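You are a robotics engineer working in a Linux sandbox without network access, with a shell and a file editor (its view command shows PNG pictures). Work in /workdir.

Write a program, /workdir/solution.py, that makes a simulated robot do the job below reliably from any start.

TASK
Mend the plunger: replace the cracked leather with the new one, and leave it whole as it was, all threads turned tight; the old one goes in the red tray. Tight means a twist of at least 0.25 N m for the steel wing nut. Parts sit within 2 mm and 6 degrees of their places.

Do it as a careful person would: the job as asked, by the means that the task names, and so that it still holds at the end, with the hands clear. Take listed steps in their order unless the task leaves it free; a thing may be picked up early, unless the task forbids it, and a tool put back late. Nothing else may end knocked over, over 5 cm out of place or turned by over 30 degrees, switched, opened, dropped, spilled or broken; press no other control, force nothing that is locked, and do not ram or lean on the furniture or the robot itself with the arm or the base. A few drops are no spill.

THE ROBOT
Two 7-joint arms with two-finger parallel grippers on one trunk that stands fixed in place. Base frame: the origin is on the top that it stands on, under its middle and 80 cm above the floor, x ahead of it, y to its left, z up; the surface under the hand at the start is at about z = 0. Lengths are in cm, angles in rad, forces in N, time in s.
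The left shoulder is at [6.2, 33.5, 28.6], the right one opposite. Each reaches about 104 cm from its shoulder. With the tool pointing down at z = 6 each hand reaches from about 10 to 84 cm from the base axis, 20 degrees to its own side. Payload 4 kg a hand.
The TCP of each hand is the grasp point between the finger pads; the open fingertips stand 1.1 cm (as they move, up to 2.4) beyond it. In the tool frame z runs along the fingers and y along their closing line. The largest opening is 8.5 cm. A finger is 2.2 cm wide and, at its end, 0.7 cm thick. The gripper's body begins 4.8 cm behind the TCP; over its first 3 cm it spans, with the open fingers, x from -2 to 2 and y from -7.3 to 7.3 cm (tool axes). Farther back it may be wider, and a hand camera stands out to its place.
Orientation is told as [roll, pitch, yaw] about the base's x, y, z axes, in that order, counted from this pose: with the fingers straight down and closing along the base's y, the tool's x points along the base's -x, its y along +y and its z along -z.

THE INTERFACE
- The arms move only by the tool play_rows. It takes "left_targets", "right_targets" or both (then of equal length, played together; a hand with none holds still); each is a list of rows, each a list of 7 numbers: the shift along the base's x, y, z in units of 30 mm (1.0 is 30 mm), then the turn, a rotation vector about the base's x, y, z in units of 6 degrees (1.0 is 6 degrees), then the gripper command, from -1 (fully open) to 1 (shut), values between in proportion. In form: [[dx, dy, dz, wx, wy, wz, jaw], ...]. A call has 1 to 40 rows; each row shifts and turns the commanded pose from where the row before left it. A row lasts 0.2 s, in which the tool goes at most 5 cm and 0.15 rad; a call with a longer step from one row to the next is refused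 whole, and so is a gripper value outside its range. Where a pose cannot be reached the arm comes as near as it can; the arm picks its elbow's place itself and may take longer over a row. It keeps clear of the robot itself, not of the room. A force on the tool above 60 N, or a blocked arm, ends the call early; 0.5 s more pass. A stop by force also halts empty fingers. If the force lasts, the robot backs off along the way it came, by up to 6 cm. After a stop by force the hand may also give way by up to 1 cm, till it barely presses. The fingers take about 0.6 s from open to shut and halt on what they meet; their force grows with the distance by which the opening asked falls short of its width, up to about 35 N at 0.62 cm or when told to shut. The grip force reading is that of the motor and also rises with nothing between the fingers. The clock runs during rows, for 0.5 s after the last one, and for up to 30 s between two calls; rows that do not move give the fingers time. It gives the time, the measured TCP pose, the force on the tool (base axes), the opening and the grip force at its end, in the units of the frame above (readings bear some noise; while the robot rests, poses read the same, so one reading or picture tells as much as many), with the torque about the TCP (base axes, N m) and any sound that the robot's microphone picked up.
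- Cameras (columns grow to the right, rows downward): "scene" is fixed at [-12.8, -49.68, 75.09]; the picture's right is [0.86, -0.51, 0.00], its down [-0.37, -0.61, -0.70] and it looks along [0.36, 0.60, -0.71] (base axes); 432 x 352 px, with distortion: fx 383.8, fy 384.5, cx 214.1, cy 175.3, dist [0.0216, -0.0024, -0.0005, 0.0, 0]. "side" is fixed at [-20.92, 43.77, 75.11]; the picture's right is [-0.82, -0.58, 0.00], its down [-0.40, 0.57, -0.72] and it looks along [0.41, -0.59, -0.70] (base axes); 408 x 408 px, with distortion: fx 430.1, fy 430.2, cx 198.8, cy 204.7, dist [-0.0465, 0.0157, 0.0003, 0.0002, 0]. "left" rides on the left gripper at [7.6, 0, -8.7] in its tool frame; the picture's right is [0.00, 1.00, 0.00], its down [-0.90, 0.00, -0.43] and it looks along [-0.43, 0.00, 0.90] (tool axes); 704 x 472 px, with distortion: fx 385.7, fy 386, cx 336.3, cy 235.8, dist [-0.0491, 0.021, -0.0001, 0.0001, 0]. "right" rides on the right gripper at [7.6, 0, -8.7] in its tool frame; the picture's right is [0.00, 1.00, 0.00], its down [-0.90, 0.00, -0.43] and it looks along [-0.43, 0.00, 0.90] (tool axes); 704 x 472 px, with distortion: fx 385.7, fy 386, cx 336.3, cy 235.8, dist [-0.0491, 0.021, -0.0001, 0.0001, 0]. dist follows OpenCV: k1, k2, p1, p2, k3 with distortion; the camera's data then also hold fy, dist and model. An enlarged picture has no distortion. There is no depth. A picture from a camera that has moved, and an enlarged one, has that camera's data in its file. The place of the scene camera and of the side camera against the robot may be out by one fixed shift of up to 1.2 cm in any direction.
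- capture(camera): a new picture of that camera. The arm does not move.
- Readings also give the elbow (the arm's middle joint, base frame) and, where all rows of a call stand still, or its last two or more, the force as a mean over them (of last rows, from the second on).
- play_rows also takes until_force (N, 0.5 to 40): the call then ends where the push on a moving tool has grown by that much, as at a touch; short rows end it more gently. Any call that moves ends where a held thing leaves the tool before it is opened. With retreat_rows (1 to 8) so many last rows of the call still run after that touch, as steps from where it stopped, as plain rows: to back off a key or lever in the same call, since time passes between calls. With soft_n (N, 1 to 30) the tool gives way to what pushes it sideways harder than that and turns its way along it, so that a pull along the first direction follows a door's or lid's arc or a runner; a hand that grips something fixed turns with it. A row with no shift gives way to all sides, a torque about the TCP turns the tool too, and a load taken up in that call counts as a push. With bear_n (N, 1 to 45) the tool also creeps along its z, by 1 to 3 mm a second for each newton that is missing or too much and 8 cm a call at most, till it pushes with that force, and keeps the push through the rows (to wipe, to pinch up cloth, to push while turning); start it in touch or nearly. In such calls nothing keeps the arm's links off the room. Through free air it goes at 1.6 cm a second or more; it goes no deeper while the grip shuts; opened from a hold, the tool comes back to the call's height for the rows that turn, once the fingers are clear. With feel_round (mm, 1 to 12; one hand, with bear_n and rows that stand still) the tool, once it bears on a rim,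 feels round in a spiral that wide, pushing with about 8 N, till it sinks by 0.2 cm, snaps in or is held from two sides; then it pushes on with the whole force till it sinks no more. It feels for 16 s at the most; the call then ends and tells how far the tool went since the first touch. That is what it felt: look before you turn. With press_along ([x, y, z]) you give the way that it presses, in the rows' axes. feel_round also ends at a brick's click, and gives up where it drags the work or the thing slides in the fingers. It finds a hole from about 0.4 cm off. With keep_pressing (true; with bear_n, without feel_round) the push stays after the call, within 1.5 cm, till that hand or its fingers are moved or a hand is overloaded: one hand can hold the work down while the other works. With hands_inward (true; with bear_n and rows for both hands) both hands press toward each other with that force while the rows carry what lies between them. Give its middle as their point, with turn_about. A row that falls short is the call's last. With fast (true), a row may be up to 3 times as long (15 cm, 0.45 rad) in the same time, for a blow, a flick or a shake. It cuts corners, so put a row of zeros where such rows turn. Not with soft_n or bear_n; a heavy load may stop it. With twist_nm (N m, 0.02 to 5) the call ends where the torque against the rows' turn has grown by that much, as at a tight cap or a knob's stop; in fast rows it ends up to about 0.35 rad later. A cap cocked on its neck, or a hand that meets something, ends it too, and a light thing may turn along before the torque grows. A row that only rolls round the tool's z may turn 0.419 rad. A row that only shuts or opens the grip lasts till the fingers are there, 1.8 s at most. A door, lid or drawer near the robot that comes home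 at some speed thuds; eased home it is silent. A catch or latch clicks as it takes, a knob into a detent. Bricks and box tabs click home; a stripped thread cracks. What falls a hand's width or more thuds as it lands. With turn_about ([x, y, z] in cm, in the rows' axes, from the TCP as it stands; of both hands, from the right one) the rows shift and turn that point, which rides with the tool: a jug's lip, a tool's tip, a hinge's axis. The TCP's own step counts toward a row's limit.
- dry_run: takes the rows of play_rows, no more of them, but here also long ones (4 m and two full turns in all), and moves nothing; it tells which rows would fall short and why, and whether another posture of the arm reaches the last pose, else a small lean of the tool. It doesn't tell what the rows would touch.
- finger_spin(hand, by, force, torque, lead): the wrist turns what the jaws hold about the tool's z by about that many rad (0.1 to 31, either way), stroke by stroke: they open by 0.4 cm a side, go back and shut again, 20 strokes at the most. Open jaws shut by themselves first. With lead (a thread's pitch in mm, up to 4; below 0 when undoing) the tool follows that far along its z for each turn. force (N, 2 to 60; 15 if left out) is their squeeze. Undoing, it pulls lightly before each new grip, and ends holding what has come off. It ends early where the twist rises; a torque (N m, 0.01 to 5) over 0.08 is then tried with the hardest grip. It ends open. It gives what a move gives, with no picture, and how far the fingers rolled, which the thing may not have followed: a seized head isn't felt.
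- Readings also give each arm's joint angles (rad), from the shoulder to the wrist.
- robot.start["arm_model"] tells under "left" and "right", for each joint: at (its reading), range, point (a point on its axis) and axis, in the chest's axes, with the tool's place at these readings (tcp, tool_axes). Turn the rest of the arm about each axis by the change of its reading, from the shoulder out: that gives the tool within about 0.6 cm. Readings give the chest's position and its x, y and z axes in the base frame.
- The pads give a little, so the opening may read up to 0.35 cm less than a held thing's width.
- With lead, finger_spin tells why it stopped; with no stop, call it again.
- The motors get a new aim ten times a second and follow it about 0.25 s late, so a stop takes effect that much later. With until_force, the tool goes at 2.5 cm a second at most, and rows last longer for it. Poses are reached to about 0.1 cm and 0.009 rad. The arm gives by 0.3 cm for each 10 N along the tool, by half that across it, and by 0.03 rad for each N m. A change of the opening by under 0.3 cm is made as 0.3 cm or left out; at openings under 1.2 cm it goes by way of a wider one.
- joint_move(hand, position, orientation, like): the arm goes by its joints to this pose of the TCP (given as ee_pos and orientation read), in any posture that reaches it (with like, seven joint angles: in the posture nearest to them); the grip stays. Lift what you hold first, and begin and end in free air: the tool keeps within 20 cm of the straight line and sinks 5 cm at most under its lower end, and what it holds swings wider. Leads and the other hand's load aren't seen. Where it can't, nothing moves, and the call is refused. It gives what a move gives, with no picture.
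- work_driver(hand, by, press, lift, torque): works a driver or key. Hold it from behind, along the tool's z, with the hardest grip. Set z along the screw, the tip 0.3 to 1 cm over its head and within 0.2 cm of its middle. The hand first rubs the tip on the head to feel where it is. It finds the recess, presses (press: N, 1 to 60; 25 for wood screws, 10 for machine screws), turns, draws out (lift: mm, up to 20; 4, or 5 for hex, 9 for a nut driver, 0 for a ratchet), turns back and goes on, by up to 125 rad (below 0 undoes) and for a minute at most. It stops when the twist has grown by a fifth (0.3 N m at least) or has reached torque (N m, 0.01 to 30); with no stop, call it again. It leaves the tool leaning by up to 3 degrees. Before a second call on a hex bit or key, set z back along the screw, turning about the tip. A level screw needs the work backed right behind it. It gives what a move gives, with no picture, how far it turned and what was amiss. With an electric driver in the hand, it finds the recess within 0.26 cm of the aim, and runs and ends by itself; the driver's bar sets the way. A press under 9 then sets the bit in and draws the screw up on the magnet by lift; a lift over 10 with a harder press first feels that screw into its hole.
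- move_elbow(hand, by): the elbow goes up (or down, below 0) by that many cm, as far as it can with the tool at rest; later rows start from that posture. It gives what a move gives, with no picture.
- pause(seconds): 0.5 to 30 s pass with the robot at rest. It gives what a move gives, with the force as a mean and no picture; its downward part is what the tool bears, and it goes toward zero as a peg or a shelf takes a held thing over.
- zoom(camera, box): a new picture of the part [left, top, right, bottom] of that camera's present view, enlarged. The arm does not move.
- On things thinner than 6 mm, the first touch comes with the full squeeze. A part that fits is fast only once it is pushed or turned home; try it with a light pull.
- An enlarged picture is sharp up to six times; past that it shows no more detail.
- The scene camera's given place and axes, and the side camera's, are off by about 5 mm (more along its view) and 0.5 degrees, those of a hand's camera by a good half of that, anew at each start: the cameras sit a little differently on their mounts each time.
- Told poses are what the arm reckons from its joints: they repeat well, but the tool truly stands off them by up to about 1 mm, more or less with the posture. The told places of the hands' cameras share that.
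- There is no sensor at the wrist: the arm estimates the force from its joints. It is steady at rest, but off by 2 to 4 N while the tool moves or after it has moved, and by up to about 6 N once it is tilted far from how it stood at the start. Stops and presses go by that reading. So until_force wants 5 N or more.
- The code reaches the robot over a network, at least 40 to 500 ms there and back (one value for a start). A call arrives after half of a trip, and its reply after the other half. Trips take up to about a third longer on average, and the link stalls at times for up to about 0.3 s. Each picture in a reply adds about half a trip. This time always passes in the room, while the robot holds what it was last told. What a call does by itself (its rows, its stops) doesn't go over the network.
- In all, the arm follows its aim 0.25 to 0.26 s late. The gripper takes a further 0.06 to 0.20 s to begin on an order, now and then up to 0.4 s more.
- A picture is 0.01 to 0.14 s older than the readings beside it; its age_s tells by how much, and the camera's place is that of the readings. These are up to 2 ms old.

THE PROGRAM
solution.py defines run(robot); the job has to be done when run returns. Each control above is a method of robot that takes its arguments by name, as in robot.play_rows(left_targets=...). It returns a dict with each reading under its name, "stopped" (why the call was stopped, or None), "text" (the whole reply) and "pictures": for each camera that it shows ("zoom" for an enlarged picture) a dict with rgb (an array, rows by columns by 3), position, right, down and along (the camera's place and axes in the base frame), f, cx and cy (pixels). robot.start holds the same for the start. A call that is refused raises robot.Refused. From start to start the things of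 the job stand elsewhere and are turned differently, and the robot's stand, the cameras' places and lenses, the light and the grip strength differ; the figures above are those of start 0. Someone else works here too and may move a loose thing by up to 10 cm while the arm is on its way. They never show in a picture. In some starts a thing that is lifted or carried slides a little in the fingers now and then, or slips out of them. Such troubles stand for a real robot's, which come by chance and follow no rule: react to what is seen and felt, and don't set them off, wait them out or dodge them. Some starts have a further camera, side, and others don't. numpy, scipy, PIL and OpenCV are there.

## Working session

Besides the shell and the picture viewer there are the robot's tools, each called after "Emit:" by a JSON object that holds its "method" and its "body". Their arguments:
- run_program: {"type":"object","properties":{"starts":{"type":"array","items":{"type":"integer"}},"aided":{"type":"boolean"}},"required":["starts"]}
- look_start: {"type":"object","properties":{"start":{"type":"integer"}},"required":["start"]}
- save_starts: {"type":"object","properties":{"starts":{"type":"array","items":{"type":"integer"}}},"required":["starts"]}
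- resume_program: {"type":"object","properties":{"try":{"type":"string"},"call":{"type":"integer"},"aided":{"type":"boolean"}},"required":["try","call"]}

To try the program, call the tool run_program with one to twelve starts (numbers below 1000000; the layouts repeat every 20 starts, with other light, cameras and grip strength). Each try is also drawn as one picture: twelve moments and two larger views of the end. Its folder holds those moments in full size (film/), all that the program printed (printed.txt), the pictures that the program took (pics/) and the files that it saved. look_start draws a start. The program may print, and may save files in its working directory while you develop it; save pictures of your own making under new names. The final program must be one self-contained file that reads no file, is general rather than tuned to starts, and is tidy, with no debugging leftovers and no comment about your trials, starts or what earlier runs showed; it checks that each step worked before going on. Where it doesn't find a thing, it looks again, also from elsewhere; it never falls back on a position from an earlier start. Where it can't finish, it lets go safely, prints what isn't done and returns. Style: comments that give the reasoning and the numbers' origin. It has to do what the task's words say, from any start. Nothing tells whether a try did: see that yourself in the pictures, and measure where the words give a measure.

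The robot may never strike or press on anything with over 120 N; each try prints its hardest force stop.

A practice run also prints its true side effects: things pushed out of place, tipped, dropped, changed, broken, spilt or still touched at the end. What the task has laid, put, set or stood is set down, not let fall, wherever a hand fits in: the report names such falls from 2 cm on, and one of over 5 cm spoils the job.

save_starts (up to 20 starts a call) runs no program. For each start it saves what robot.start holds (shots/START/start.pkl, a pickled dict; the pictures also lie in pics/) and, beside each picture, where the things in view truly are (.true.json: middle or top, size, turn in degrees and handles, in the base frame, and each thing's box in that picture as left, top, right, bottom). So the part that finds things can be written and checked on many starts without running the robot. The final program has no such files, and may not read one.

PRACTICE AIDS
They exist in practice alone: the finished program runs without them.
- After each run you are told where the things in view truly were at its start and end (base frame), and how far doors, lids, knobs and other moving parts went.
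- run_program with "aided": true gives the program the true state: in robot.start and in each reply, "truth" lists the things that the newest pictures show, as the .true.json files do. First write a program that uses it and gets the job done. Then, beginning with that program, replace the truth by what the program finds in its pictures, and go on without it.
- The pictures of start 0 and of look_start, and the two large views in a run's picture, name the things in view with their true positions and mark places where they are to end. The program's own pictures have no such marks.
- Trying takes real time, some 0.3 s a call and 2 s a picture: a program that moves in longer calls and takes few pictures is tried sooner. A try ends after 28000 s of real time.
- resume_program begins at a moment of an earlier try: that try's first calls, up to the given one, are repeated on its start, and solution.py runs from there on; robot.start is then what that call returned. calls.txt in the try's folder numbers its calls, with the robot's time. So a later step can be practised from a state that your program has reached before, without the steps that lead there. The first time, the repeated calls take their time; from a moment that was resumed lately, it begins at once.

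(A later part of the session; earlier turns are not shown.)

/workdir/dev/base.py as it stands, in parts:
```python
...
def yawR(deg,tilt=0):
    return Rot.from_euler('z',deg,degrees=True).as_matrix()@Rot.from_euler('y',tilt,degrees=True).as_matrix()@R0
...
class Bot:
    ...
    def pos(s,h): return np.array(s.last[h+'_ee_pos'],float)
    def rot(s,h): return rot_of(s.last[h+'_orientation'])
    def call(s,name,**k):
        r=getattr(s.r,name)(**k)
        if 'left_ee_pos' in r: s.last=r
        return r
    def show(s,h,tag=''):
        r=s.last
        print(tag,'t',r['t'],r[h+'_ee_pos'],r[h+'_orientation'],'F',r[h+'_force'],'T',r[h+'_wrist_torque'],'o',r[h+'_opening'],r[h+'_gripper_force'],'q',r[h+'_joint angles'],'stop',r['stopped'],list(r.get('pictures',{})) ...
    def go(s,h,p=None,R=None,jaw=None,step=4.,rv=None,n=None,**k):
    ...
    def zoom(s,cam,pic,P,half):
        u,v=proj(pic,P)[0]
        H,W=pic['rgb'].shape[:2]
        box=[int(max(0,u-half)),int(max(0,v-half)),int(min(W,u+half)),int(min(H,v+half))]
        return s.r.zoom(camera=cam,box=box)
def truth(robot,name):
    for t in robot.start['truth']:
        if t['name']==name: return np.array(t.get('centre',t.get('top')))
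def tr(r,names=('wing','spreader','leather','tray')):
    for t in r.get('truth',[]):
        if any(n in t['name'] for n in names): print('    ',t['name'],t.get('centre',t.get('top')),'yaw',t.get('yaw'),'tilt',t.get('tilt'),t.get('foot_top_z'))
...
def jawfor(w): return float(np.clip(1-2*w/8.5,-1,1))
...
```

Emit:
{"method": "run_program", "body": {"starts": [2], "aided": true}}

```text
start 2: the program ran to its end; ended at 71 s after 85 calls; force stops 0; side effects: none; picture: runs/006_start2/film.png
truly, at the start (base frame, cm): new leather middle [10.3, -22.0, 0.9], turned -166.0 degrees; brass spreader middle [9.0, 3.0, 8.1], turned -90.0 degrees; steel wing nut middle [9.0, 3.0, 10.8], turned -90.0 degrees; cracked leather middle [9.0, 3.0, 7.1], turned -90.0 degrees; scrap tray top [7.5, 18.0, 0.4], turned -90.0 degrees; flower press crank middle [38.1, 11.0, 28.4], turned to 0.0 degrees (shut 0.0, open 1800.0); flower press platen middle [44.0, 11.0, 11.5], slid to 0.0 (shut 0.0, open 8.6); walnut middle [41.0, 35.0, 1.4], turned 110.0 degrees; daisy head middle [24.0, 21.0, 0.7], turned -90.0 degrees; daisy head middle [26.5, 9.5, 0.7], turned -10.0 degrees; walnut middle [41.0, 42.0, 1.4], turned 70.0 degrees; daisy head middle [20.5, 14.5, 0.7], turned -50.0 degrees; kernel dish middle [26.0, 40.0, 2.1], turned -90.0 degrees; 20 gram weight middle [36.0, -18.0, 1.0], turned -90.0 degrees; beeswax block middle [23.0, -13.0, 1.9], turned -80.0 degrees; 20 gram weight middle [36.0, -23.5, 1.0], turned -90.0 degrees
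truly, at the end (base frame, cm): new leather middle [10.3, -22.0, 0.9], turned -166.0 degrees; brass spreader middle [9.0, 3.0, 8.1], turned -90.0 degrees; steel wing nut middle [9.0, 3.0, 10.8], turned -90.0 degrees; cracked leather middle [9.0, 3.0, 7.1], turned -90.0 degrees; scrap tray top [7.5, 18.0, 0.4], turned -90.0 degrees; beeswax block middle [23.0, -13.0, 1.9], turned -80.0 degrees; daisy head middle [22.0, 1.5, 0.7], turned 30.0 degrees; daisy head middle [26.5, 9.5, 0.7], turned -10.0 degrees; olive soap cake middle [23.0, -24.0, 2.0], turned -98.0 degrees; daisy head middle [20.5, 14.5, 0.7], turned -50.0 degrees; 20 gram weight middle [36.0, -18.0, 1.0], turned -90.0 degrees; 20 gram weight middle [36.0, -23.5, 1.0], turned -90.0 degrees; red tray middle [7.5, 18.0, 0.9], turned -90.0 degrees; daisy head middle [24.0, 21.0, 0.7], turned -90.0 degrees; 50 gram weight middle [36.0, -29.0, 1.4], turned -90.0 degrees; flower press platen middle [44.0, 11.0, 11.5], slid to 0.0 (shut 0.0, open 8.6)
truly, parts that move: flower press crank turns from 0 (shut) to 1800 (open) degrees: 0 at the start, 0 to 0 on the way, 0 at the end; flower press platen slides from 0 (shut) to 86 (open) mm: 0 at the start, 0 to 0 on the way, 0 at the end
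 T [-0.26, 0.15, -0.05] o 0.0 25.1 q [0.864, 0.363, -0.37, 2.288, 0.25, 0.525, -1.428] stop None []
go t 59.0 [17.39, -6.12, 9.99] [-0.004, -0.004, -3.138] F [-0.7, 0.6, 0.5] T [-0.24, 0.16, -0.05] o 0.0 24.9 q [0.866, 0.361, -0.37, 2.286, 0.25, 0.525, -1.428] stop None []
go t 59.8 [17.31, -6.22, 10.0] [-0.004, -0.004, -3.138] F [0.2, 0.8, 0.7] T [-0.35, 0.26, -0.1] o 0.0 24.6 q [0.866, 0.361, -0.37, 2.29, 0.25, 0.525, -1.428] stop None []
go t 60.5 [17.43, -6.29, 10.0] [-0.004, -0.004, -3.138] F [0.2, 0.2, 1.3] T [-0.13, 0.17, -0.04] o 0.0 25.2 q [0.862, 0.36, -0.37, 2.292, 0.25, 0.524, -1.424] stop None []
go t 61.3 [17.35, -6.36, 9.99] [-0.004, -0.004, -3.138] F [0.6, 0.2, 1.3] T [-0.21, 0.31, -0.09] o 0.0 25.2 q [0.862, 0.358, -0.37, 2.293, 0.25, 0.524, -1.426] stop None []
go t 62.0 [17.36, -6.36, 10.0] [-0.004, -0.004, -3.138] F [0.5, 0.4, 1.0] T [-0.23, 0.3, -0.1] o 0.0 24.8 q [0.862, 0.358, -0.37, 2.293, 0.25, 0.524, -1.426] stop None []
go t 62.8 [17.42, -6.42, 10.0] [-0.004, -0.004, -3.138] F [0.4, 0.6, 0.9] T [-0.36, 0.21, 0.02] o 0.0 25.1 q [0.859, 0.358, -0.37, 2.295, 0.25, 0.522, -1.422] stop None []
go t 63.6 [16.96, -6.03, 10.0] [0.002, 0.005, 3.137] F [1.3, -1.1, 1.2] T [0.05, 0.22, 0.06] o 0.0 24.5 q [0.899, 0.361, -0.36, 2.286, 0.258, 0.531, -1.464] stop None []
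go t 64.3 [16.95, -6.03, 9.99] [0.002, 0.004, 3.137] F [1.4, -1.1, 1.2] T [0.05, 0.23, 0.06] o 0.0 25.0 q [0.897, 0.361, -0.36, 2.286, 0.257, 0.531, -1.464] stop None []
go t 65.1 [17.02, -5.96, 10.0] [-0.003, -0.004, -3.138] F [1.9, -0.9, 0.4] T [0.06, 0.29, 0.12] o 0.0 24.5 q [0.88, 0.363, -0.368, 2.286, 0.25, 0.525, -1.44] stop None []
go t 65.8 [17.02, -5.96, 10.0] [-0.003, -0.004, -3.138] F [1.7, -0.8, 0.5] T [0.05, 0.26, 0.12] o 0.0 25.4 q [0.88, 0.363, -0.368, 2.286, 0.25, 0.525, -1.44] stop None []
go t 66.7 [16.99, -6.05, 9.98] [0.002, 0.003, 3.138] F [1.2, -0.3, 0.9] T [0.0, 0.29, 0.04] o 0.0 24.7 q [0.897, 0.361, -0.36, 2.286, 0.258, 0.529, -1.463] stop None []
go t 68.1 [16.98, -6.04, 9.98] [0.002, 0.003, 3.136] F [1.0, 0.0, 0.7] T [-0.06, 0.31, -0.04] o 0.0 24.8 q [0.897, 0.361, -0.358, 2.288, 0.257, 0.529, -1.464] stop None []
go t 69.4 [16.98, -6.04, 9.98] [0.002, 0.003, 3.136] F [1.0, 0.0, 0.9] T [-0.06, 0.31, -0.04] o 0.0 25.0 q [0.897, 0.361, -0.358, 2.288, 0.257, 0.529, -1.464] stop None []
go t 70.8 [16.98, -6.04, 9.98] [0.002, 0.003, 3.136] F [1.1, 0.0, 0.9] T [-0.06, 0.32, -0.04] o 0.0 24.6 q [0.897, 0.361, -0.358, 2.288, 0.257, 0.529, -1.464] stop None []
```

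```bash
cd /workdir; D=$(ls -d runs/* | tail -1); cat $D/printed.txt | cut -c1-420 | sed 's/ stop None \[\]//' | head -75
```

```text
go t 1.2 [41.14, 20.45, 42.06] [-0.001, -0.002, 0.0] F [-0.5, -0.1, -2.3] T [0.0, -0.15, -0.07] o 8.51 0.0 q [-0.248, 0.204, -0.756, 1.323, 0.14, 1.665, 2.658]
go t 3.7 [36.06, 39.94, 41.92] [-0.002, 0.0, 0.797] F [0.7, -0.1, -0.4] T [0.04, 0.14, 0.11] o 8.51 0.0 q [-0.648, -0.002, -0.412, 1.501, -0.002, 1.641, 2.581]
go t 6.7 [25.96, -8.02, 35.95] [0.0, -0.005, -1.567] F [1.6, -1.5, 0.5] T [0.04, 0.29, 0.04] o 8.51 0.1 q [0.485, 0.035, -0.424, 1.658, 0.017, 1.454, 0.663]
go t 9.6 [18.04, -5.06, 25.06] [0.004, 0.004, 3.14] F [0.2, -0.5, 1.3] T [-0.01, 0.17, 0.11] o 6.04 0.1 q [0.696, 0.086, -0.503, 1.977, 0.052, 1.093, -1.222]
[0, 0, 25] {'stopped': None, 'text': "right hand would fall short: row 1, 2 (row 1: the arm would meet the robot's body; short by 1.5 cm and 0.0 rad; no clear posture reaches the last pose from here; it does with the tool turned by [-0.192, 0.192, 0.0] rad about the base axes)", 'right hand would fall short': "row 1, 2 (row 1: the arm would meet the robot's body; short by 1.5 cm and 0.0 rad; no clear posture reaches 
[0, 0, 12] {'stopped': None, 'text': "right hand would fall short: row 1, 2 (row 1: the arm would meet the robot's body; short by 1.5 cm and 0.0 rad; no clear posture reaches the last pose from here; it does with the tool turned by [0.0, 0.524, 0.0] rad about the base axes)", 'right hand would fall short': "row 1, 2 (row 1: the arm would meet the robot's body; short by 1.5 cm and 0.0 rad; no clear posture reaches the
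[5, 0, 12] {'stopped': None, 'text': 'every row is in reach', 'every row is in reach': ''}
[-3, -10, 5] {'stopped': None, 'text': 'every row is in reach', 'every row is in reach': ''}
[10.3, -22, 2.3] 69 0 [ 0.  0. -1.] right hand would fall short: row 2, 3 (row 2: joint 4 at its end (1 is at the shoulder); short by 5.3 cm and 0.227 rad; no clear posture reaches the last pose from here; it does with the tool turned by [-0.471, -0.209, 0.0] rad about the base axes)
[10.3, -22, 2.3] 69 20 [-0.12 -0.32 -0.94] right hand would fall short: row 3 (row 3: joint 4, 7 at its end (1 is at the shoulder); short by 3.4 cm and 0.0 rad; no clear posture reaches the last pose from here; it does with the tool turned by [-0.087, -0.227, 0.087] rad about the base axes)
[10.3, -22, 2.3] 69 30 [-0.18 -0.47 -0.87] every row is in reach
[10.3, -22, 2.3] 69 40 [-0.23 -0.6  -0.77] every row is in reach
[10.3, -22, 2.3] 249 0 [ 0.  0. -1.] right hand would fall short: row 2, 3 (row 2: joint 4 at its end (1 is at the shoulder); short by 5.1 cm and 0.14 rad; no clear posture reaches the last pose from here; it does with the tool turned by [-0.471, -0.209, 0.0] rad about the base axes)
[10.3, -22, 2.3] 249 -20 [-0.12 -0.32 -0.94] right hand would fall short: row 3 (row 3: joint 4 at its end (1 is at the shoulder); short by 2.0 cm and 0.0 rad; no clear posture reaches the last pose from here; it does with the tool turned by [0.087, 0.227, -0.087] rad about the base axes)
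[10.3, -22, 2.3] 249 -30 [-0.18 -0.47 -0.87] every row is in reach
[10.3, -22, 2.3] 249 -40 [-0.23 -0.6  -0.77] every row is in reach
[2.5, -20, 2.3] 104 0 [ 0.  0. -1.] right hand would fall short: row 2, 3 (row 2: joint 4 at its end (1 is at the shoulder); short by 5.2 cm and 0.14 rad; no clear posture reaches the last pose from here; it does with the tool turned by [-0.279, -0.454, 0.0] rad about the base axes)
[2.5, -20, 2.3] 104 20 [ 0.08 -0.33 -0.94] every row is in reach
[2.5, -20, 2.3] 104 30 [ 0.12 -0.49 -0.87] right hand would fall short: row 2, 3 (row 2: the arm would meet the robot's body; short by 3.3 cm and 0.122 rad; another posture of the arm reaches the last pose)
[2.5, -20, 2.3] 104 40 [ 0.15 -0.62 -0.77] right hand would fall short: row 2, 3 (row 2: the arm would meet the robot's body; short by 4.5 cm and 0.175 rad; no clear posture reaches the last pose from here; it does with the tool turned by [0.052, -0.192, 0.175] rad about the base axes)
[2.5, -20, 2.3] 284 0 [ 0.  0. -1.] right hand would fall short: row 2, 3 (row 2: joint 4 at its end (1 is at the shoulder); short by 5.1 cm and 0.175 rad; no clear posture reaches the last pose from here; it does with the tool turned by [-0.279, -0.454, 0.0] rad about the base axes)
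[2.5, -20, 2.3] 284 -20 [ 0.08 -0.33 -0.94] every row is in reach
[2.5, -20, 2.3] 284 -30 [ 0.12 -0.49 -0.87] right hand would fall short: row 2, 3 (row 2: the arm would meet the robot's body; short by 3.9 cm and 0.157 rad; another posture of the arm reaches the last pose)
[2.5, -20, 2.3] 284 -40 [ 0.15 -0.62 -0.77] right hand would fall short: row 2, 3 (row 2: the arm would meet the robot's body; short by 5.2 cm and 0.244 rad; no clear posture reaches the last pose from here; it does with the tool turned by [-0.052, 0.192, -0.175] rad about the base axes)
[0.4, -15.4, 2.3] 107 0 [ 0.  0. -1.] right hand would fall short: row 2, 3 (row 2: joint 4, 7 at its end (1 is at the shoulder); short by 2.0 cm and 0.052 rad; no clear posture reaches the last pose from here; it does with the tool turned by [-0.122, -0.227, 0.0] rad about the base axes)
[0.4, -15.4, 2.3] 107 20 [ 0.1  -0.33 -0.94] right hand would fall short: row 2, 3 (row 2: the arm would meet the robot's body; short by 2.8 cm and 0.087 rad; another posture of the arm reaches the last pose)
[0.4, -15.4, 2.3] 107 30 [ 0.14 -0.48 -0.87] right hand would fall short: row 2, 3 (row 2: the arm would meet the robot's body; short by 5.8 cm and 0.192 rad; no clear posture reaches the last pose from here; it does with the tool turned by [0.07, -0.209, 0.122] rad about the base axes)
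[0.4, -15.4, 2.3] 107 40 [ 0.18 -0.62 -0.77] right hand would fall short: row 2, 3 (row 2: the arm would meet the robot's body; short by 7.9 cm and 0.297 rad; no clear posture reaches the last pose from here; it does with the tool turned by [0.052, -0.192, 0.175] rad about the base axes)
[0.4, -15.4, 2.3] 287 0 [ 0.  0. -1.] right hand would fall short: row 3 (row 3: joint 4 at its end (1 is at the shoulder); short by 9.8 cm and 0.0 rad; no clear posture reaches the last pose from here; it does with the tool turned by [-0.122, -0.227, 0.0] rad about the base axes)
[0.4, -15.4, 2.3] 287 -20 [ 0.1  -0.33 -0.94] right hand would fall short: row 2, 3 (row 2: the arm would meet the robot's body; short by 5.1 cm and 0.209 rad; another posture of the arm reaches the last pose)
[0.4, -15.4, 2.3] 287 -30 [ 0.14 -0.48 -0.87] right hand would fall short: row 2, 3 (row 2: the arm would meet the robot's body; short by 5.8 cm and 0.262 rad; no clear posture reaches the last pose from here; it does with the tool turned by [0.244, 0.07, 0.0] rad about the base axes)
[0.4, -15.4, 2.3] 287 -40 [ 0.18 -0.62 -0.77] right hand would fall short: row 2, 3 (row 2: the arm would meet the robot's body; short by 5.8 cm and 0.262 rad; no clear posture reaches the last pose from here; it does with the tool turned by [0.052, -0.192, 0.175] rad about the base axes)
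[16.2, -23, 2.3] 45 0 [ 0.  0. -1.] right hand would fall short: row 2, 3 (row 2: joint 4 at its end (1 is at the shoulder); short by 4.0 cm and 0.209 rad; no clear posture reaches the last pose from here; it does with the tool turned by [-0.524, 0.0, 0.0] rad about the base axes)
[16.2, -23, 2.3] 45 20 [-0.24 -0.24 -0.94] every row is in reach
[16.2, -23, 2.3] 45 30 [-0.35 -0.36 -0.87] every row is in reach
[16.2, -23, 2.3] 45 40 [-0.45 -0.46 -0.77] every row is in reach
[16.2, -23, 2.3] 225 0 [ 0.  0. -1.] right hand would fall short: row 2, 3 (row 2: joint 4 at its end (1 is at the shoulder); short by 3.9 cm and 0.07 rad; no clear posture reaches the last pose from here; it does with the tool turned by [-0.524, 0.0, 0.0] rad about the base axes)
[16.2, -23, 2.3] 225 -20 [-0.24 -0.24 -0.94] every row is in reach
[16.2, -23, 2.3] 225 -30 [-0.35 -0.36 -0.87] every row is in reach
[16.2, -23, 2.3] 225 -40 [-0.45 -0.46 -0.77] every row is in reach
go t 13.4 [16.91, -5.99, 6.02] [-0.004, -0.003, 3.14] F [-0.1, 0.1, 1.5] T [-0.08, -0.01, 0.13] o 6.04 0.1 q [0.941, 0.475, -0.309, 2.334, 0.379, 0.375, -1.573]
go t 14.9 [17.07, -6.02, 3.61] [-0.004, -0.002, 3.14] F [0.1, -0.6, 1.1] T [-0.11, 0.17, 0.15] o 8.51 0.0 q [1.0, 0.543, -0.229, 2.353, 0.426, 0.278, -1.609]
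go t 19.7 [17.09, -5.99, 1.08] [0.0, 0.0, 3.14] F [-0.4, -0.4, 2.2] T [0.05, -0.03, 0.14] o 8.51 0.5 q [1.073, 0.618, -0.138, 2.365, 0.456, 0.182, -1.635] stop stopped in row 21 (right hand): the force on the tool changed by as much as was asked; the commanded pose now lies on the row's line, as far along as the tool got []
   TEXT: ["right joints allow a turn about the tool's z of: [3.142, -5.585]", "stopped in row 21 (right hand): the force on the tool changed by as much as was asked; the commanded pose now lies on the row's line, as far along as the tool got"] keys ['stopped', 'text', 't', "right joints allow a turn about the tool's z of", 'stopped in row 21 (right hand)', 'truth', 'pictures']
   w 8.5
go t 21.3 [17.0, -6.07, 3.57] [0.0, 0.0, 3.14] F [0.4, 0.3, 0.3] T [-0.34, 0.09, -0.04] o 7.03 0.1 q [1.016, 0.543, -0.216, 2.353, 0.415, 0.279, -1.602]
go t 25.1 [17.01, -6.01, 1.63] [0.0, 0.0, -3.135] F [-0.2, -0.6, 1.8] T [0.01, 0.14, 0.06] o 7.03 0.3 q [1.066, 0.602, -0.15, 2.363, 0.442, 0.201, -1.616] stop stopped in row 16 (right hand): the force on the tool changed by as much as was asked; the commanded pose now lies on the row's line, as far along as the tool got []
   TEXT: ["right joints allow a turn about the tool's z of: [3.142, -5.585]", "stopped in row 16 (right hand): the force on the tool changed by as much as was asked; the commanded pose now lies on the row's line, as far along as the tool got"] keys ['stopped', 'text', 't', "right joints allow a turn about the tool's z of", 'stopped in row 16 (right hand)', 'truth', 'pictures']
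   w 7
go t 26.3 [17.01, -6.01, 1.63] [0.0, 0.0, -3.135] F [-0.5, -0.6, 1.8] T [-0.02, 0.14, 0.07] o 7.03 0.7 q [1.066, 0.602, -0.152, 2.363, 0.442, 0.201, -1.616]
go t 27.4 [17.01, -5.98, 1.6] [0.002, 0.0, -3.135] F [-0.6, -1.3, 9.5] T [-0.11, 0.17, 0.06] o 7.13 2.6 q [1.068, 0.602, -0.15, 2.361, 0.44, 0.202, -1.616]
go t 28.6 [17.01, -5.98, 1.6] [0.002, 0.0, -3.135] F [-0.6, -1.2, 9.4] T [-0.12, 0.17, 0.06] o 7.13 1.6 q [1.068, 0.604, -0.15, 2.361, 0.44, 0.202, -1.616]
go t 29.7 [17.01, -5.98, 1.6] [0.002, 0.0, -3.135] F [-0.5, -1.3, 9.6] T [-0.1, 0.18, 0.07] o 7.13 2.0 q [1.068, 0.604, -0.15, 2.361, 0.44, 0.202, -1.616]
go t 31.3 [16.99, -6.0, 3.32] [0.0, 0.0, 3.138] F [0.9, -0.6, -0.6] T [-0.12, 0.25, -0.17] o 5.71 0.1 q [1.028, 0.55, -0.201, 2.354, 0.408, 0.267, -1.597]
go t 34.3 [16.94, -6.0, 1.95] [0.0, 0.0, 3.14] F [1.2, -0.5, 2.5] T [-0.1, 0.35, 0.13] o 5.71 0.1 q [1.063, 0.592, -0.157, 2.361, 0.424, 0.213, -1.611] stop stopped in row 12 (right hand): the force on the tool changed by as much as was asked; the commanded pose now lies on the row's line, as far along as the tool got []
   TEXT: ["right joints allow a turn about the tool's z of: [3.142, -5.585]", "stopped in row 12 (right hand): the force on the tool changed by as much as was asked; the commanded pose now lies on the row's line, as far along as the tool got"] keys ['stopped', 'text', 't', "right joints allow a turn about the tool's z of", 'stopped in row 12 (right hand)', 'truth', 'pictures']
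   w 5.7
go t 35.8 [17.05, -6.04, 3.63] [0.0, 0.0, 3.14] F [0.8, -0.1, -0.3] T [-0.26, 0.12, -0.02] o 4.59 0.0 q [1.019, 0.541, -0.209, 2.351, 0.398, 0.281, -1.585]
go t 38.9 [17.09, -6.0, 2.17] [0.002, 0.0, 3.14] F [-0.5, -0.3, 1.8] T [-0.25, -0.01, 0.02] o 4.59 0.0 q [1.054, 0.585, -0.162, 2.358, 0.415, 0.223, -1.599] stop stopped in row 13 (right hand): the force on the tool changed by as much as was asked; the commanded pose now lies on the row's line, as far along as the tool got []
   TEXT: ["right joints allow a turn about the tool's z of: [3.142, -5.585]", "stopped in row 13 (right hand): the force on the tool changed by as much as was asked; the commanded pose now lies on the row's line, as far along as the tool got"] keys ['stopped', 'text', 't', "right joints allow a turn about the tool's z of", 'stopped in row 13 (right hand)', 'truth', 'pictures']
   w 4.6
go t 40.5 [16.93, -5.96, 3.65] [0.0, 0.0, 3.14] F [0.9, -1.1, -1.0] T [0.08, 0.22, -0.09] o 2.41 0.1 q [1.026, 0.539, -0.206, 2.351, 0.389, 0.281, -1.581]
go t 43.1 [16.93, -6.0, 2.39] [0.002, 0.0, 3.14] F [0.4, 0.6, 2.7] T [-0.35, 0.31, 0.13] o 2.41 0.0 q [1.058, 0.578, -0.166, 2.36, 0.405, 0.23, -1.593] stop stopped in row 11 (right hand): the force on the tool changed by as much as was asked; the commanded pose now lies on the row's line, as far along as the tool got []
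   TEXT: ["right joints allow a turn about the tool's z of: [3.142, -5.585]", "stopped in row 11 (right hand): the force on the tool changed by as much as was asked; the commanded pose now lies on the row's line, as far along as the tool got"] keys ['stopped', 'text', 't', "right joints allow a turn about the tool's z of", 'stopped in row 11 (right hand)', 'truth', 'pictures']
   w 2.4
go t 44.7 [17.01, -6.02, 3.61] [-0.004, -0.002, -3.138] F [0.2, 0.1, -0.4] T [-0.22, 0.25, -0.2] o 0.0 24.8 q [1.018, 0.541, -0.208, 2.354, 0.387, 0.272, -1.567]
go t 47.4 [17.01, -5.98, 2.4] [-0.004, -0.002, -3.138] F [0.4, 0.9, 1.8] T [-0.23, 0.29, -0.1] o 0.0 24.9 q [1.047, 0.578, -0.168, 2.361, 0.403, 0.225, -1.58] stop stopped in row 11 (right hand): the force on the tool changed by as much as was asked; the commanded pose now lies on the row's line, as far along as the tool got []
   TEXT: ["right joints allow a turn about the tool's z of: [3.142, -5.585]", "stopped in row 11 (right hand): the force on the tool changed by as much as was asked; the commanded pose now lies on the row's line, as far along as the tool got"] keys ['stopped', 'text', 't', "right joints allow a turn about the tool's z of", 'stopped in row 11 (right hand)', 'truth', 'pictures']
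   w 0
go t 48.3 [16.97, -6.07, 9.96] [-0.005, 0.0, -3.138] F [1.4, 0.1, -0.6] T [-0.2, 0.34, -0.07] o 0.0 25.1 q [0.881, 0.36, -0.368, 2.293, 0.253, 0.52, -1.445]
go t 49.1 [16.97, -6.02, 10.01] [-0.004, -0.004, -3.138] F [1.0, 0.2, -0.2] T [-0.13, 0.19, -0.21] o 0.0 25.1 q [0.88, 0.361, -0.372, 2.288, 0.25, 0.525, -1.442]
go t 49.9 [16.97, -6.03, 10.01] [-0.004, -0.004, -3.138] F [1.1, 0.5, -0.2] T [-0.18, 0.2, -0.2] o 0.0 25.0 q [0.88, 0.361, -0.372, 2.288, 0.25, 0.525, -1.442]
go t 50.6 [16.97, -6.02, 10.01] [-0.004, -0.004, -3.138] F [1.1, 0.2, -0.2] T [-0.15, 0.2, -0.2] o 0.0 25.1 q [0.88, 0.361, -0.372, 2.288, 0.25, 0.525, -1.442]
go t 51.4 [16.97, -6.02, 10.01] [-0.004, -0.004, -3.138] F [0.9, 0.3, -0.1] T [-0.16, 0.17, -0.2] o 0.0 24.9 q [0.88, 0.361, -0.372, 2.288, 0.25, 0.525, -1.442]
go t 52.2 [17.13, -6.02, 10.03] [-0.004, -0.004, -3.138] F [-0.1, 0.7, 0.2] T [-0.27, 0.19, -0.25] o 0.0 25.3 q [0.874, 0.361, -0.37, 2.286, 0.25, 0.527, -1.438]
```

```bash
cd /workdir; cat dev/base.py > solution.py; cat >> solution.py <<'E'
def tip(w): return np.sqrt(5.715**2-(w/2-.56)**2)-3.28
def run(robot):
    b=Bot(robot); H='right'
    P=truth(robot,'steel wing nut'); P[2]=0
    NL=truth(robot,'new leather'); NL[2]=0
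    T=truth(robot,'scrap tray'); T[2]=0
    Z=np.array([0,0,1.])
    def look(names=('wing','spreader','leather'),zoom=True):
        r=robot.capture(camera='right'); tr(r,names)
        if zoom: b.zoom('right',r['pictures']['right'],b.pos('right')+b.rot(H)[:,2]*2,130)
        return r
    def where(name):
        r=robot.capture(camera='right')
        for t in r['truth']:
            if t['name']==name: return np.array(t['centre']),t['yaw']
    def rows(rs,**k):
        r=b.call('play_rows',right_targets=[[*(float(x)/3 for x in q[:3]),0,0,float(q[3])/6,float(q[4])] for q in rs],**k); b.jaw[H]=rs[-1][4]; b.show(H); return r
    def grip(w): return rows([[0,0,0,0,jawfor(w)]]*2)
    b.go('left',b.pos('left')*[1,1,0]+[0,0,42])
    b.go('left',[36,40,42],rv=[0,0,.8])
    b.go(H,b.pos(H)*[1,1,0]+[0,0,42])
    b.go(H,[24,-8,40],rv=[0,0,-np.pi/2])
    b.go(H,P+Z*20,rv=[0,0,-np.pi/2],jaw=jawfor(6))
    b.go(H,P+Z*12.2,yawR(180),step=1.5)
    z=12.2
    for k in range(20):
        n=4 if k==0 else 8
        grip(0)
        z+=.075*n/8
        r=rows([[0,0,.075/8,22.5,1]]*n+[[0,0,.2,0,1]]*2+[[0,0,0,0,1]]*2)
        print('stroke',k,'rise',b.pos(H)[2]-z)
        if k%4==0: tr(robot.capture(camera='right'),('wing',))
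        if b.pos(H)[2]-z>.28 and r['right_force'][2]>-6: break
        rows([[0,0,-.4,0,1]]+[[0,0,0,0,jawfor(6)]]*2)
        d=(P+Z*z-b.pos(H))/8
        yaw=np.degrees(b.last['right_orientation'][2])%360
        rows([[*d,(90-yaw)/8,jawfor(6)]]*8)
    b.go(H,P+Z*16,step=1); look()
    A=P+[7,-9,0]; B=P+[8,3,0]
    b.go(H,P+Z*16,yawR(180))
    b.go(H,A+Z*16); b.go(H,A+Z*4); r=b.go(H,A+Z*1.5,step=.2,until_force=6); look()
    grip(6.5); look(); b.go(H,A+Z*17)
    # spreader
    b.go(H,P+Z*17,yawR(180),jaw=jawfor(4)); look(); b.go(H,P+Z*10.5,step=1.5); grip(0); look()
    b.go(H,P+Z*17,step=.7,until_force=25); look()
    b.go(H,B+Z*17); b.go(H,B+Z*5); r=b.go(H,B+Z*3,step=.2,until_force=6); grip(4.5); look(); b.go(H,B+Z*17)
    # old leather
    b.go(H,P+Z*17,yawR(180),jaw=jawfor(7.5)); look(); b.go(H,P+Z*8.45,step=1.5); grip(0); look()
    b.go(H,P+Z*15,step=.7,until_force=25); look()
    b.go(H,T+Z*15); b.go(H,T+Z*4); r=b.go(H,T+Z*1.5,step=.2,until_force=6); grip(6.8); look(); b.go(H,T+Z*17)
    b.go(H,P+Z*17,yawR(180),jaw=jawfor(7.5)); look()
E
```

```text
(no output)
```

Emit:
{"method": "run_program", "body": {"starts": [2], "aided": true}}

```text
start 2: the program ran to its end; ended at 175 s after 110 calls; force stops 0; side effects: none; picture: runs/007_start2/film.png
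truly, at the start (base frame, cm): new leather middle [10.3, -22.0, 0.9], turned -166.0 degrees; brass spreader middle [9.0, 3.0, 8.1], turned -90.0 degrees; steel wing nut middle [9.0, 3.0, 10.8], turned -90.0 degrees; cracked leather middle [9.0, 3.0, 7.1], turned -90.0 degrees; scrap tray top [7.5, 18.0, 0.4], turned -90.0 degrees; flower press crank middle [38.1, 11.0, 28.4], turned to 0.0 degrees (shut 0.0, open 1800.0); flower press platen middle [44.0, 11.0, 11.5], slid to 0.0 (shut 0.0, open 8.6); walnut middle [41.0, 35.0, 1.4], turned 110.0 degrees; daisy head middle [24.0, 21.0, 0.7], turned -90.0 degrees; daisy head middle [26.5, 9.5, 0.7], turned -10.0 degrees; walnut middle [41.0, 42.0, 1.4], turned 70.0 degrees; daisy head middle [20.5, 14.5, 0.7], turned -50.0 degrees; kernel dish middle [26.0, 40.0, 2.1], turned -90.0 degrees; 20 gram weight middle [36.0, -18.0, 1.0], turned -90.0 degrees; beeswax block middle [23.0, -13.0, 1.9], turned -80.0 degrees; 20 gram weight middle [36.0, -23.5, 1.0], turned -90.0 degrees
truly, at the end (base frame, cm): new leather middle [10.3, -22.0, 0.9], turned -166.0 degrees; brass spreader middle [17.0, 6.1, 1.5], turned -90.0 degrees; steel wing nut middle [16.0, -5.9, 1.2], turned -88.0 degrees; cracked leather middle [7.5, 18.0, 1.3], turned -90.0 degrees; scrap tray top [7.5, 18.0, 0.4], turned -90.0 degrees; daisy head middle [22.0, 1.5, 0.7], turned 30.0 degrees; red tray middle [7.5, 18.0, 0.9], turned -90.0 degrees; daisy head middle [20.5, 14.5, 0.7], turned -50.0 degrees; daisy head middle [26.5, 9.5, 0.7], turned -10.0 degrees; beeswax block middle [23.0, -13.0, 1.9], turned -80.0 degrees; daisy head middle [24.0, 21.0, 0.7], turned -90.0 degrees; flower press crank middle [38.1, 11.0, 28.4], turned to 0.0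 degrees (shut 0.0, open 1800.0); olive soap cake middle [23.0, -24.0, 2.0], turned -98.0 degrees; flower press platen middle [44.0, 11.0, 11.5], slid to 0.0 (shut 0.0, open 8.6); 20 gram weight middle [36.0, -18.0, 1.0], turned -90.0 degrees; walnut middle [41.0, 42.0, 1.4], turned 70.0 degrees
truly, parts that move: flower press crank turns from 0 (shut) to 1800 (open) degrees: 0 at the start, 0 to 0 on the way, 0 at the end; flower press platen slides from 0 (shut) to 86 (open) mm: 0 at the start, 0 to 0 on the way, 0 at the end
0.0, 3.14] F [1.2, -0.9, 4.6] T [-0.2, 0.35, -0.01] o 5.12 30.5 q [1.019, 0.576, -0.646, 2.082, 0.564, 0.66, -2.047] stop None []
     new leather [10.3, -22.0, 0.9] yaw -166.0 tilt 0 [0.0, 1.7]
     brass spreader [17.0, 6.1, 1.5] yaw -90.0 tilt 0 [0.0, 3.0]
     steel wing nut [16.0, -5.9, 1.2] yaw -88.0 tilt 0 [0.0, 2.4]
     cracked leather [9.0, 3.0, 7.1] yaw -90.0 tilt 0 [6.2, 7.9]
go t 164.6 [9.01, 3.05, 14.93] [0.0, 0.0, 3.14] F [0.1, -1.4, 0.3] T [0.08, 0.06, -0.1] o 5.12 30.8 q [0.908, 0.461, -0.78, 2.002, 0.429, 0.848, -1.929] stop None []
     new leather [10.3, -22.0, 0.9] yaw -166.0 tilt 0 [0.0, 1.7]
     brass spreader [17.0, 6.1, 1.5] yaw -90.0 tilt 0 [0.0, 3.0]
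     steel wing nut [16.0, -5.9, 1.2] yaw -88.0 tilt 0 [0.0, 2.4]
     cracked leather [9.0, 3.1, 13.5] yaw -90.0 tilt 0 [12.6, 14.3]
go t 166.3 [7.5, 18.0, 15.0] [0.0, 0.0, 3.14] F [-0.2, -1.5, 1.7] T [0.12, -0.07, 0.05] o 5.12 31.0 q [1.145, 0.73, -0.684, 1.499, 0.496, 1.091, -1.937] stop None []
go t 167.4 [7.48, 18.02, 4.01] [-0.002, 0.0, 3.142] F [0.2, -0.9, 0.6] T [-0.01, -0.07, 0.08] o 5.12 29.8 q [1.194, 0.887, -0.59, 1.599, 0.613, 0.846, -2.03] stop None []
go t 169.9 [7.52, 18.02, 2.7] [0.0, 0.0, 3.14] F [0.1, -0.6, 2.2] T [-0.23, 0.13, 0.12] o 5.12 30.5 q [1.203, 0.906, -0.572, 1.604, 0.621, 0.82, -2.037] stop stopped in row 10 (right hand): the force on the tool changed by as much as was asked; the commanded pose now lies on the row's line, as far along as the tool got []
 t 171.3 [7.52, 18.02, 2.69] [0.0, 0.0, 3.14] F [0.1, -0.3, 1.8] T [-0.24, 0.13, 0.12] o 6.8 0.0 q [1.203, 0.906, -0.572, 1.604, 0.621, 0.82, -2.037] stop None []
     new leather [10.3, -22.0, 0.9] yaw -166.0 tilt 0 [0.0, 1.7]
     brass spreader [17.0, 6.1, 1.5] yaw -90.0 tilt 0 [0.0, 3.0]
     steel wing nut [16.0, -5.9, 1.2] yaw -88.0 tilt 0 [0.0, 2.4]
     cracked leather [7.5, 18.0, 1.3] yaw -90.0 tilt 0 [0.4, 2.1]
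go t 172.8 [7.47, 17.99, 17.06] [0.0, 0.0, 3.14] F [0.1, -0.7, 0.4] T [-0.08, 0.15, -0.19] o 6.8 0.1 q [1.14, 0.707, -0.7, 1.47, 0.478, 1.14, -1.923] stop None []
go t 174.4 [9.03, 2.98, 16.95] [-0.002, 0.0, 3.14] F [0.5, 0.8, 1.6] T [-0.14, 0.09, 0.05] o 7.49 0.0 q [0.887, 0.417, -0.792, 1.974, 0.379, 0.899, -1.88] stop None []
     new leather [10.3, -22.0, 0.9] yaw -166.0 tilt 0 [0.0, 1.7]
     brass spreader [17.0, 6.1, 1.5] yaw -90.0 tilt 0 [0.0, 3.0]
     steel wing nut [16.0, -5.9, 1.2] yaw -88.0 tilt 0 [0.0, 2.4]
     cracked leather [7.5, 18.0, 1.3] yaw -90.0 tilt 0 [0.4, 2.1]
```

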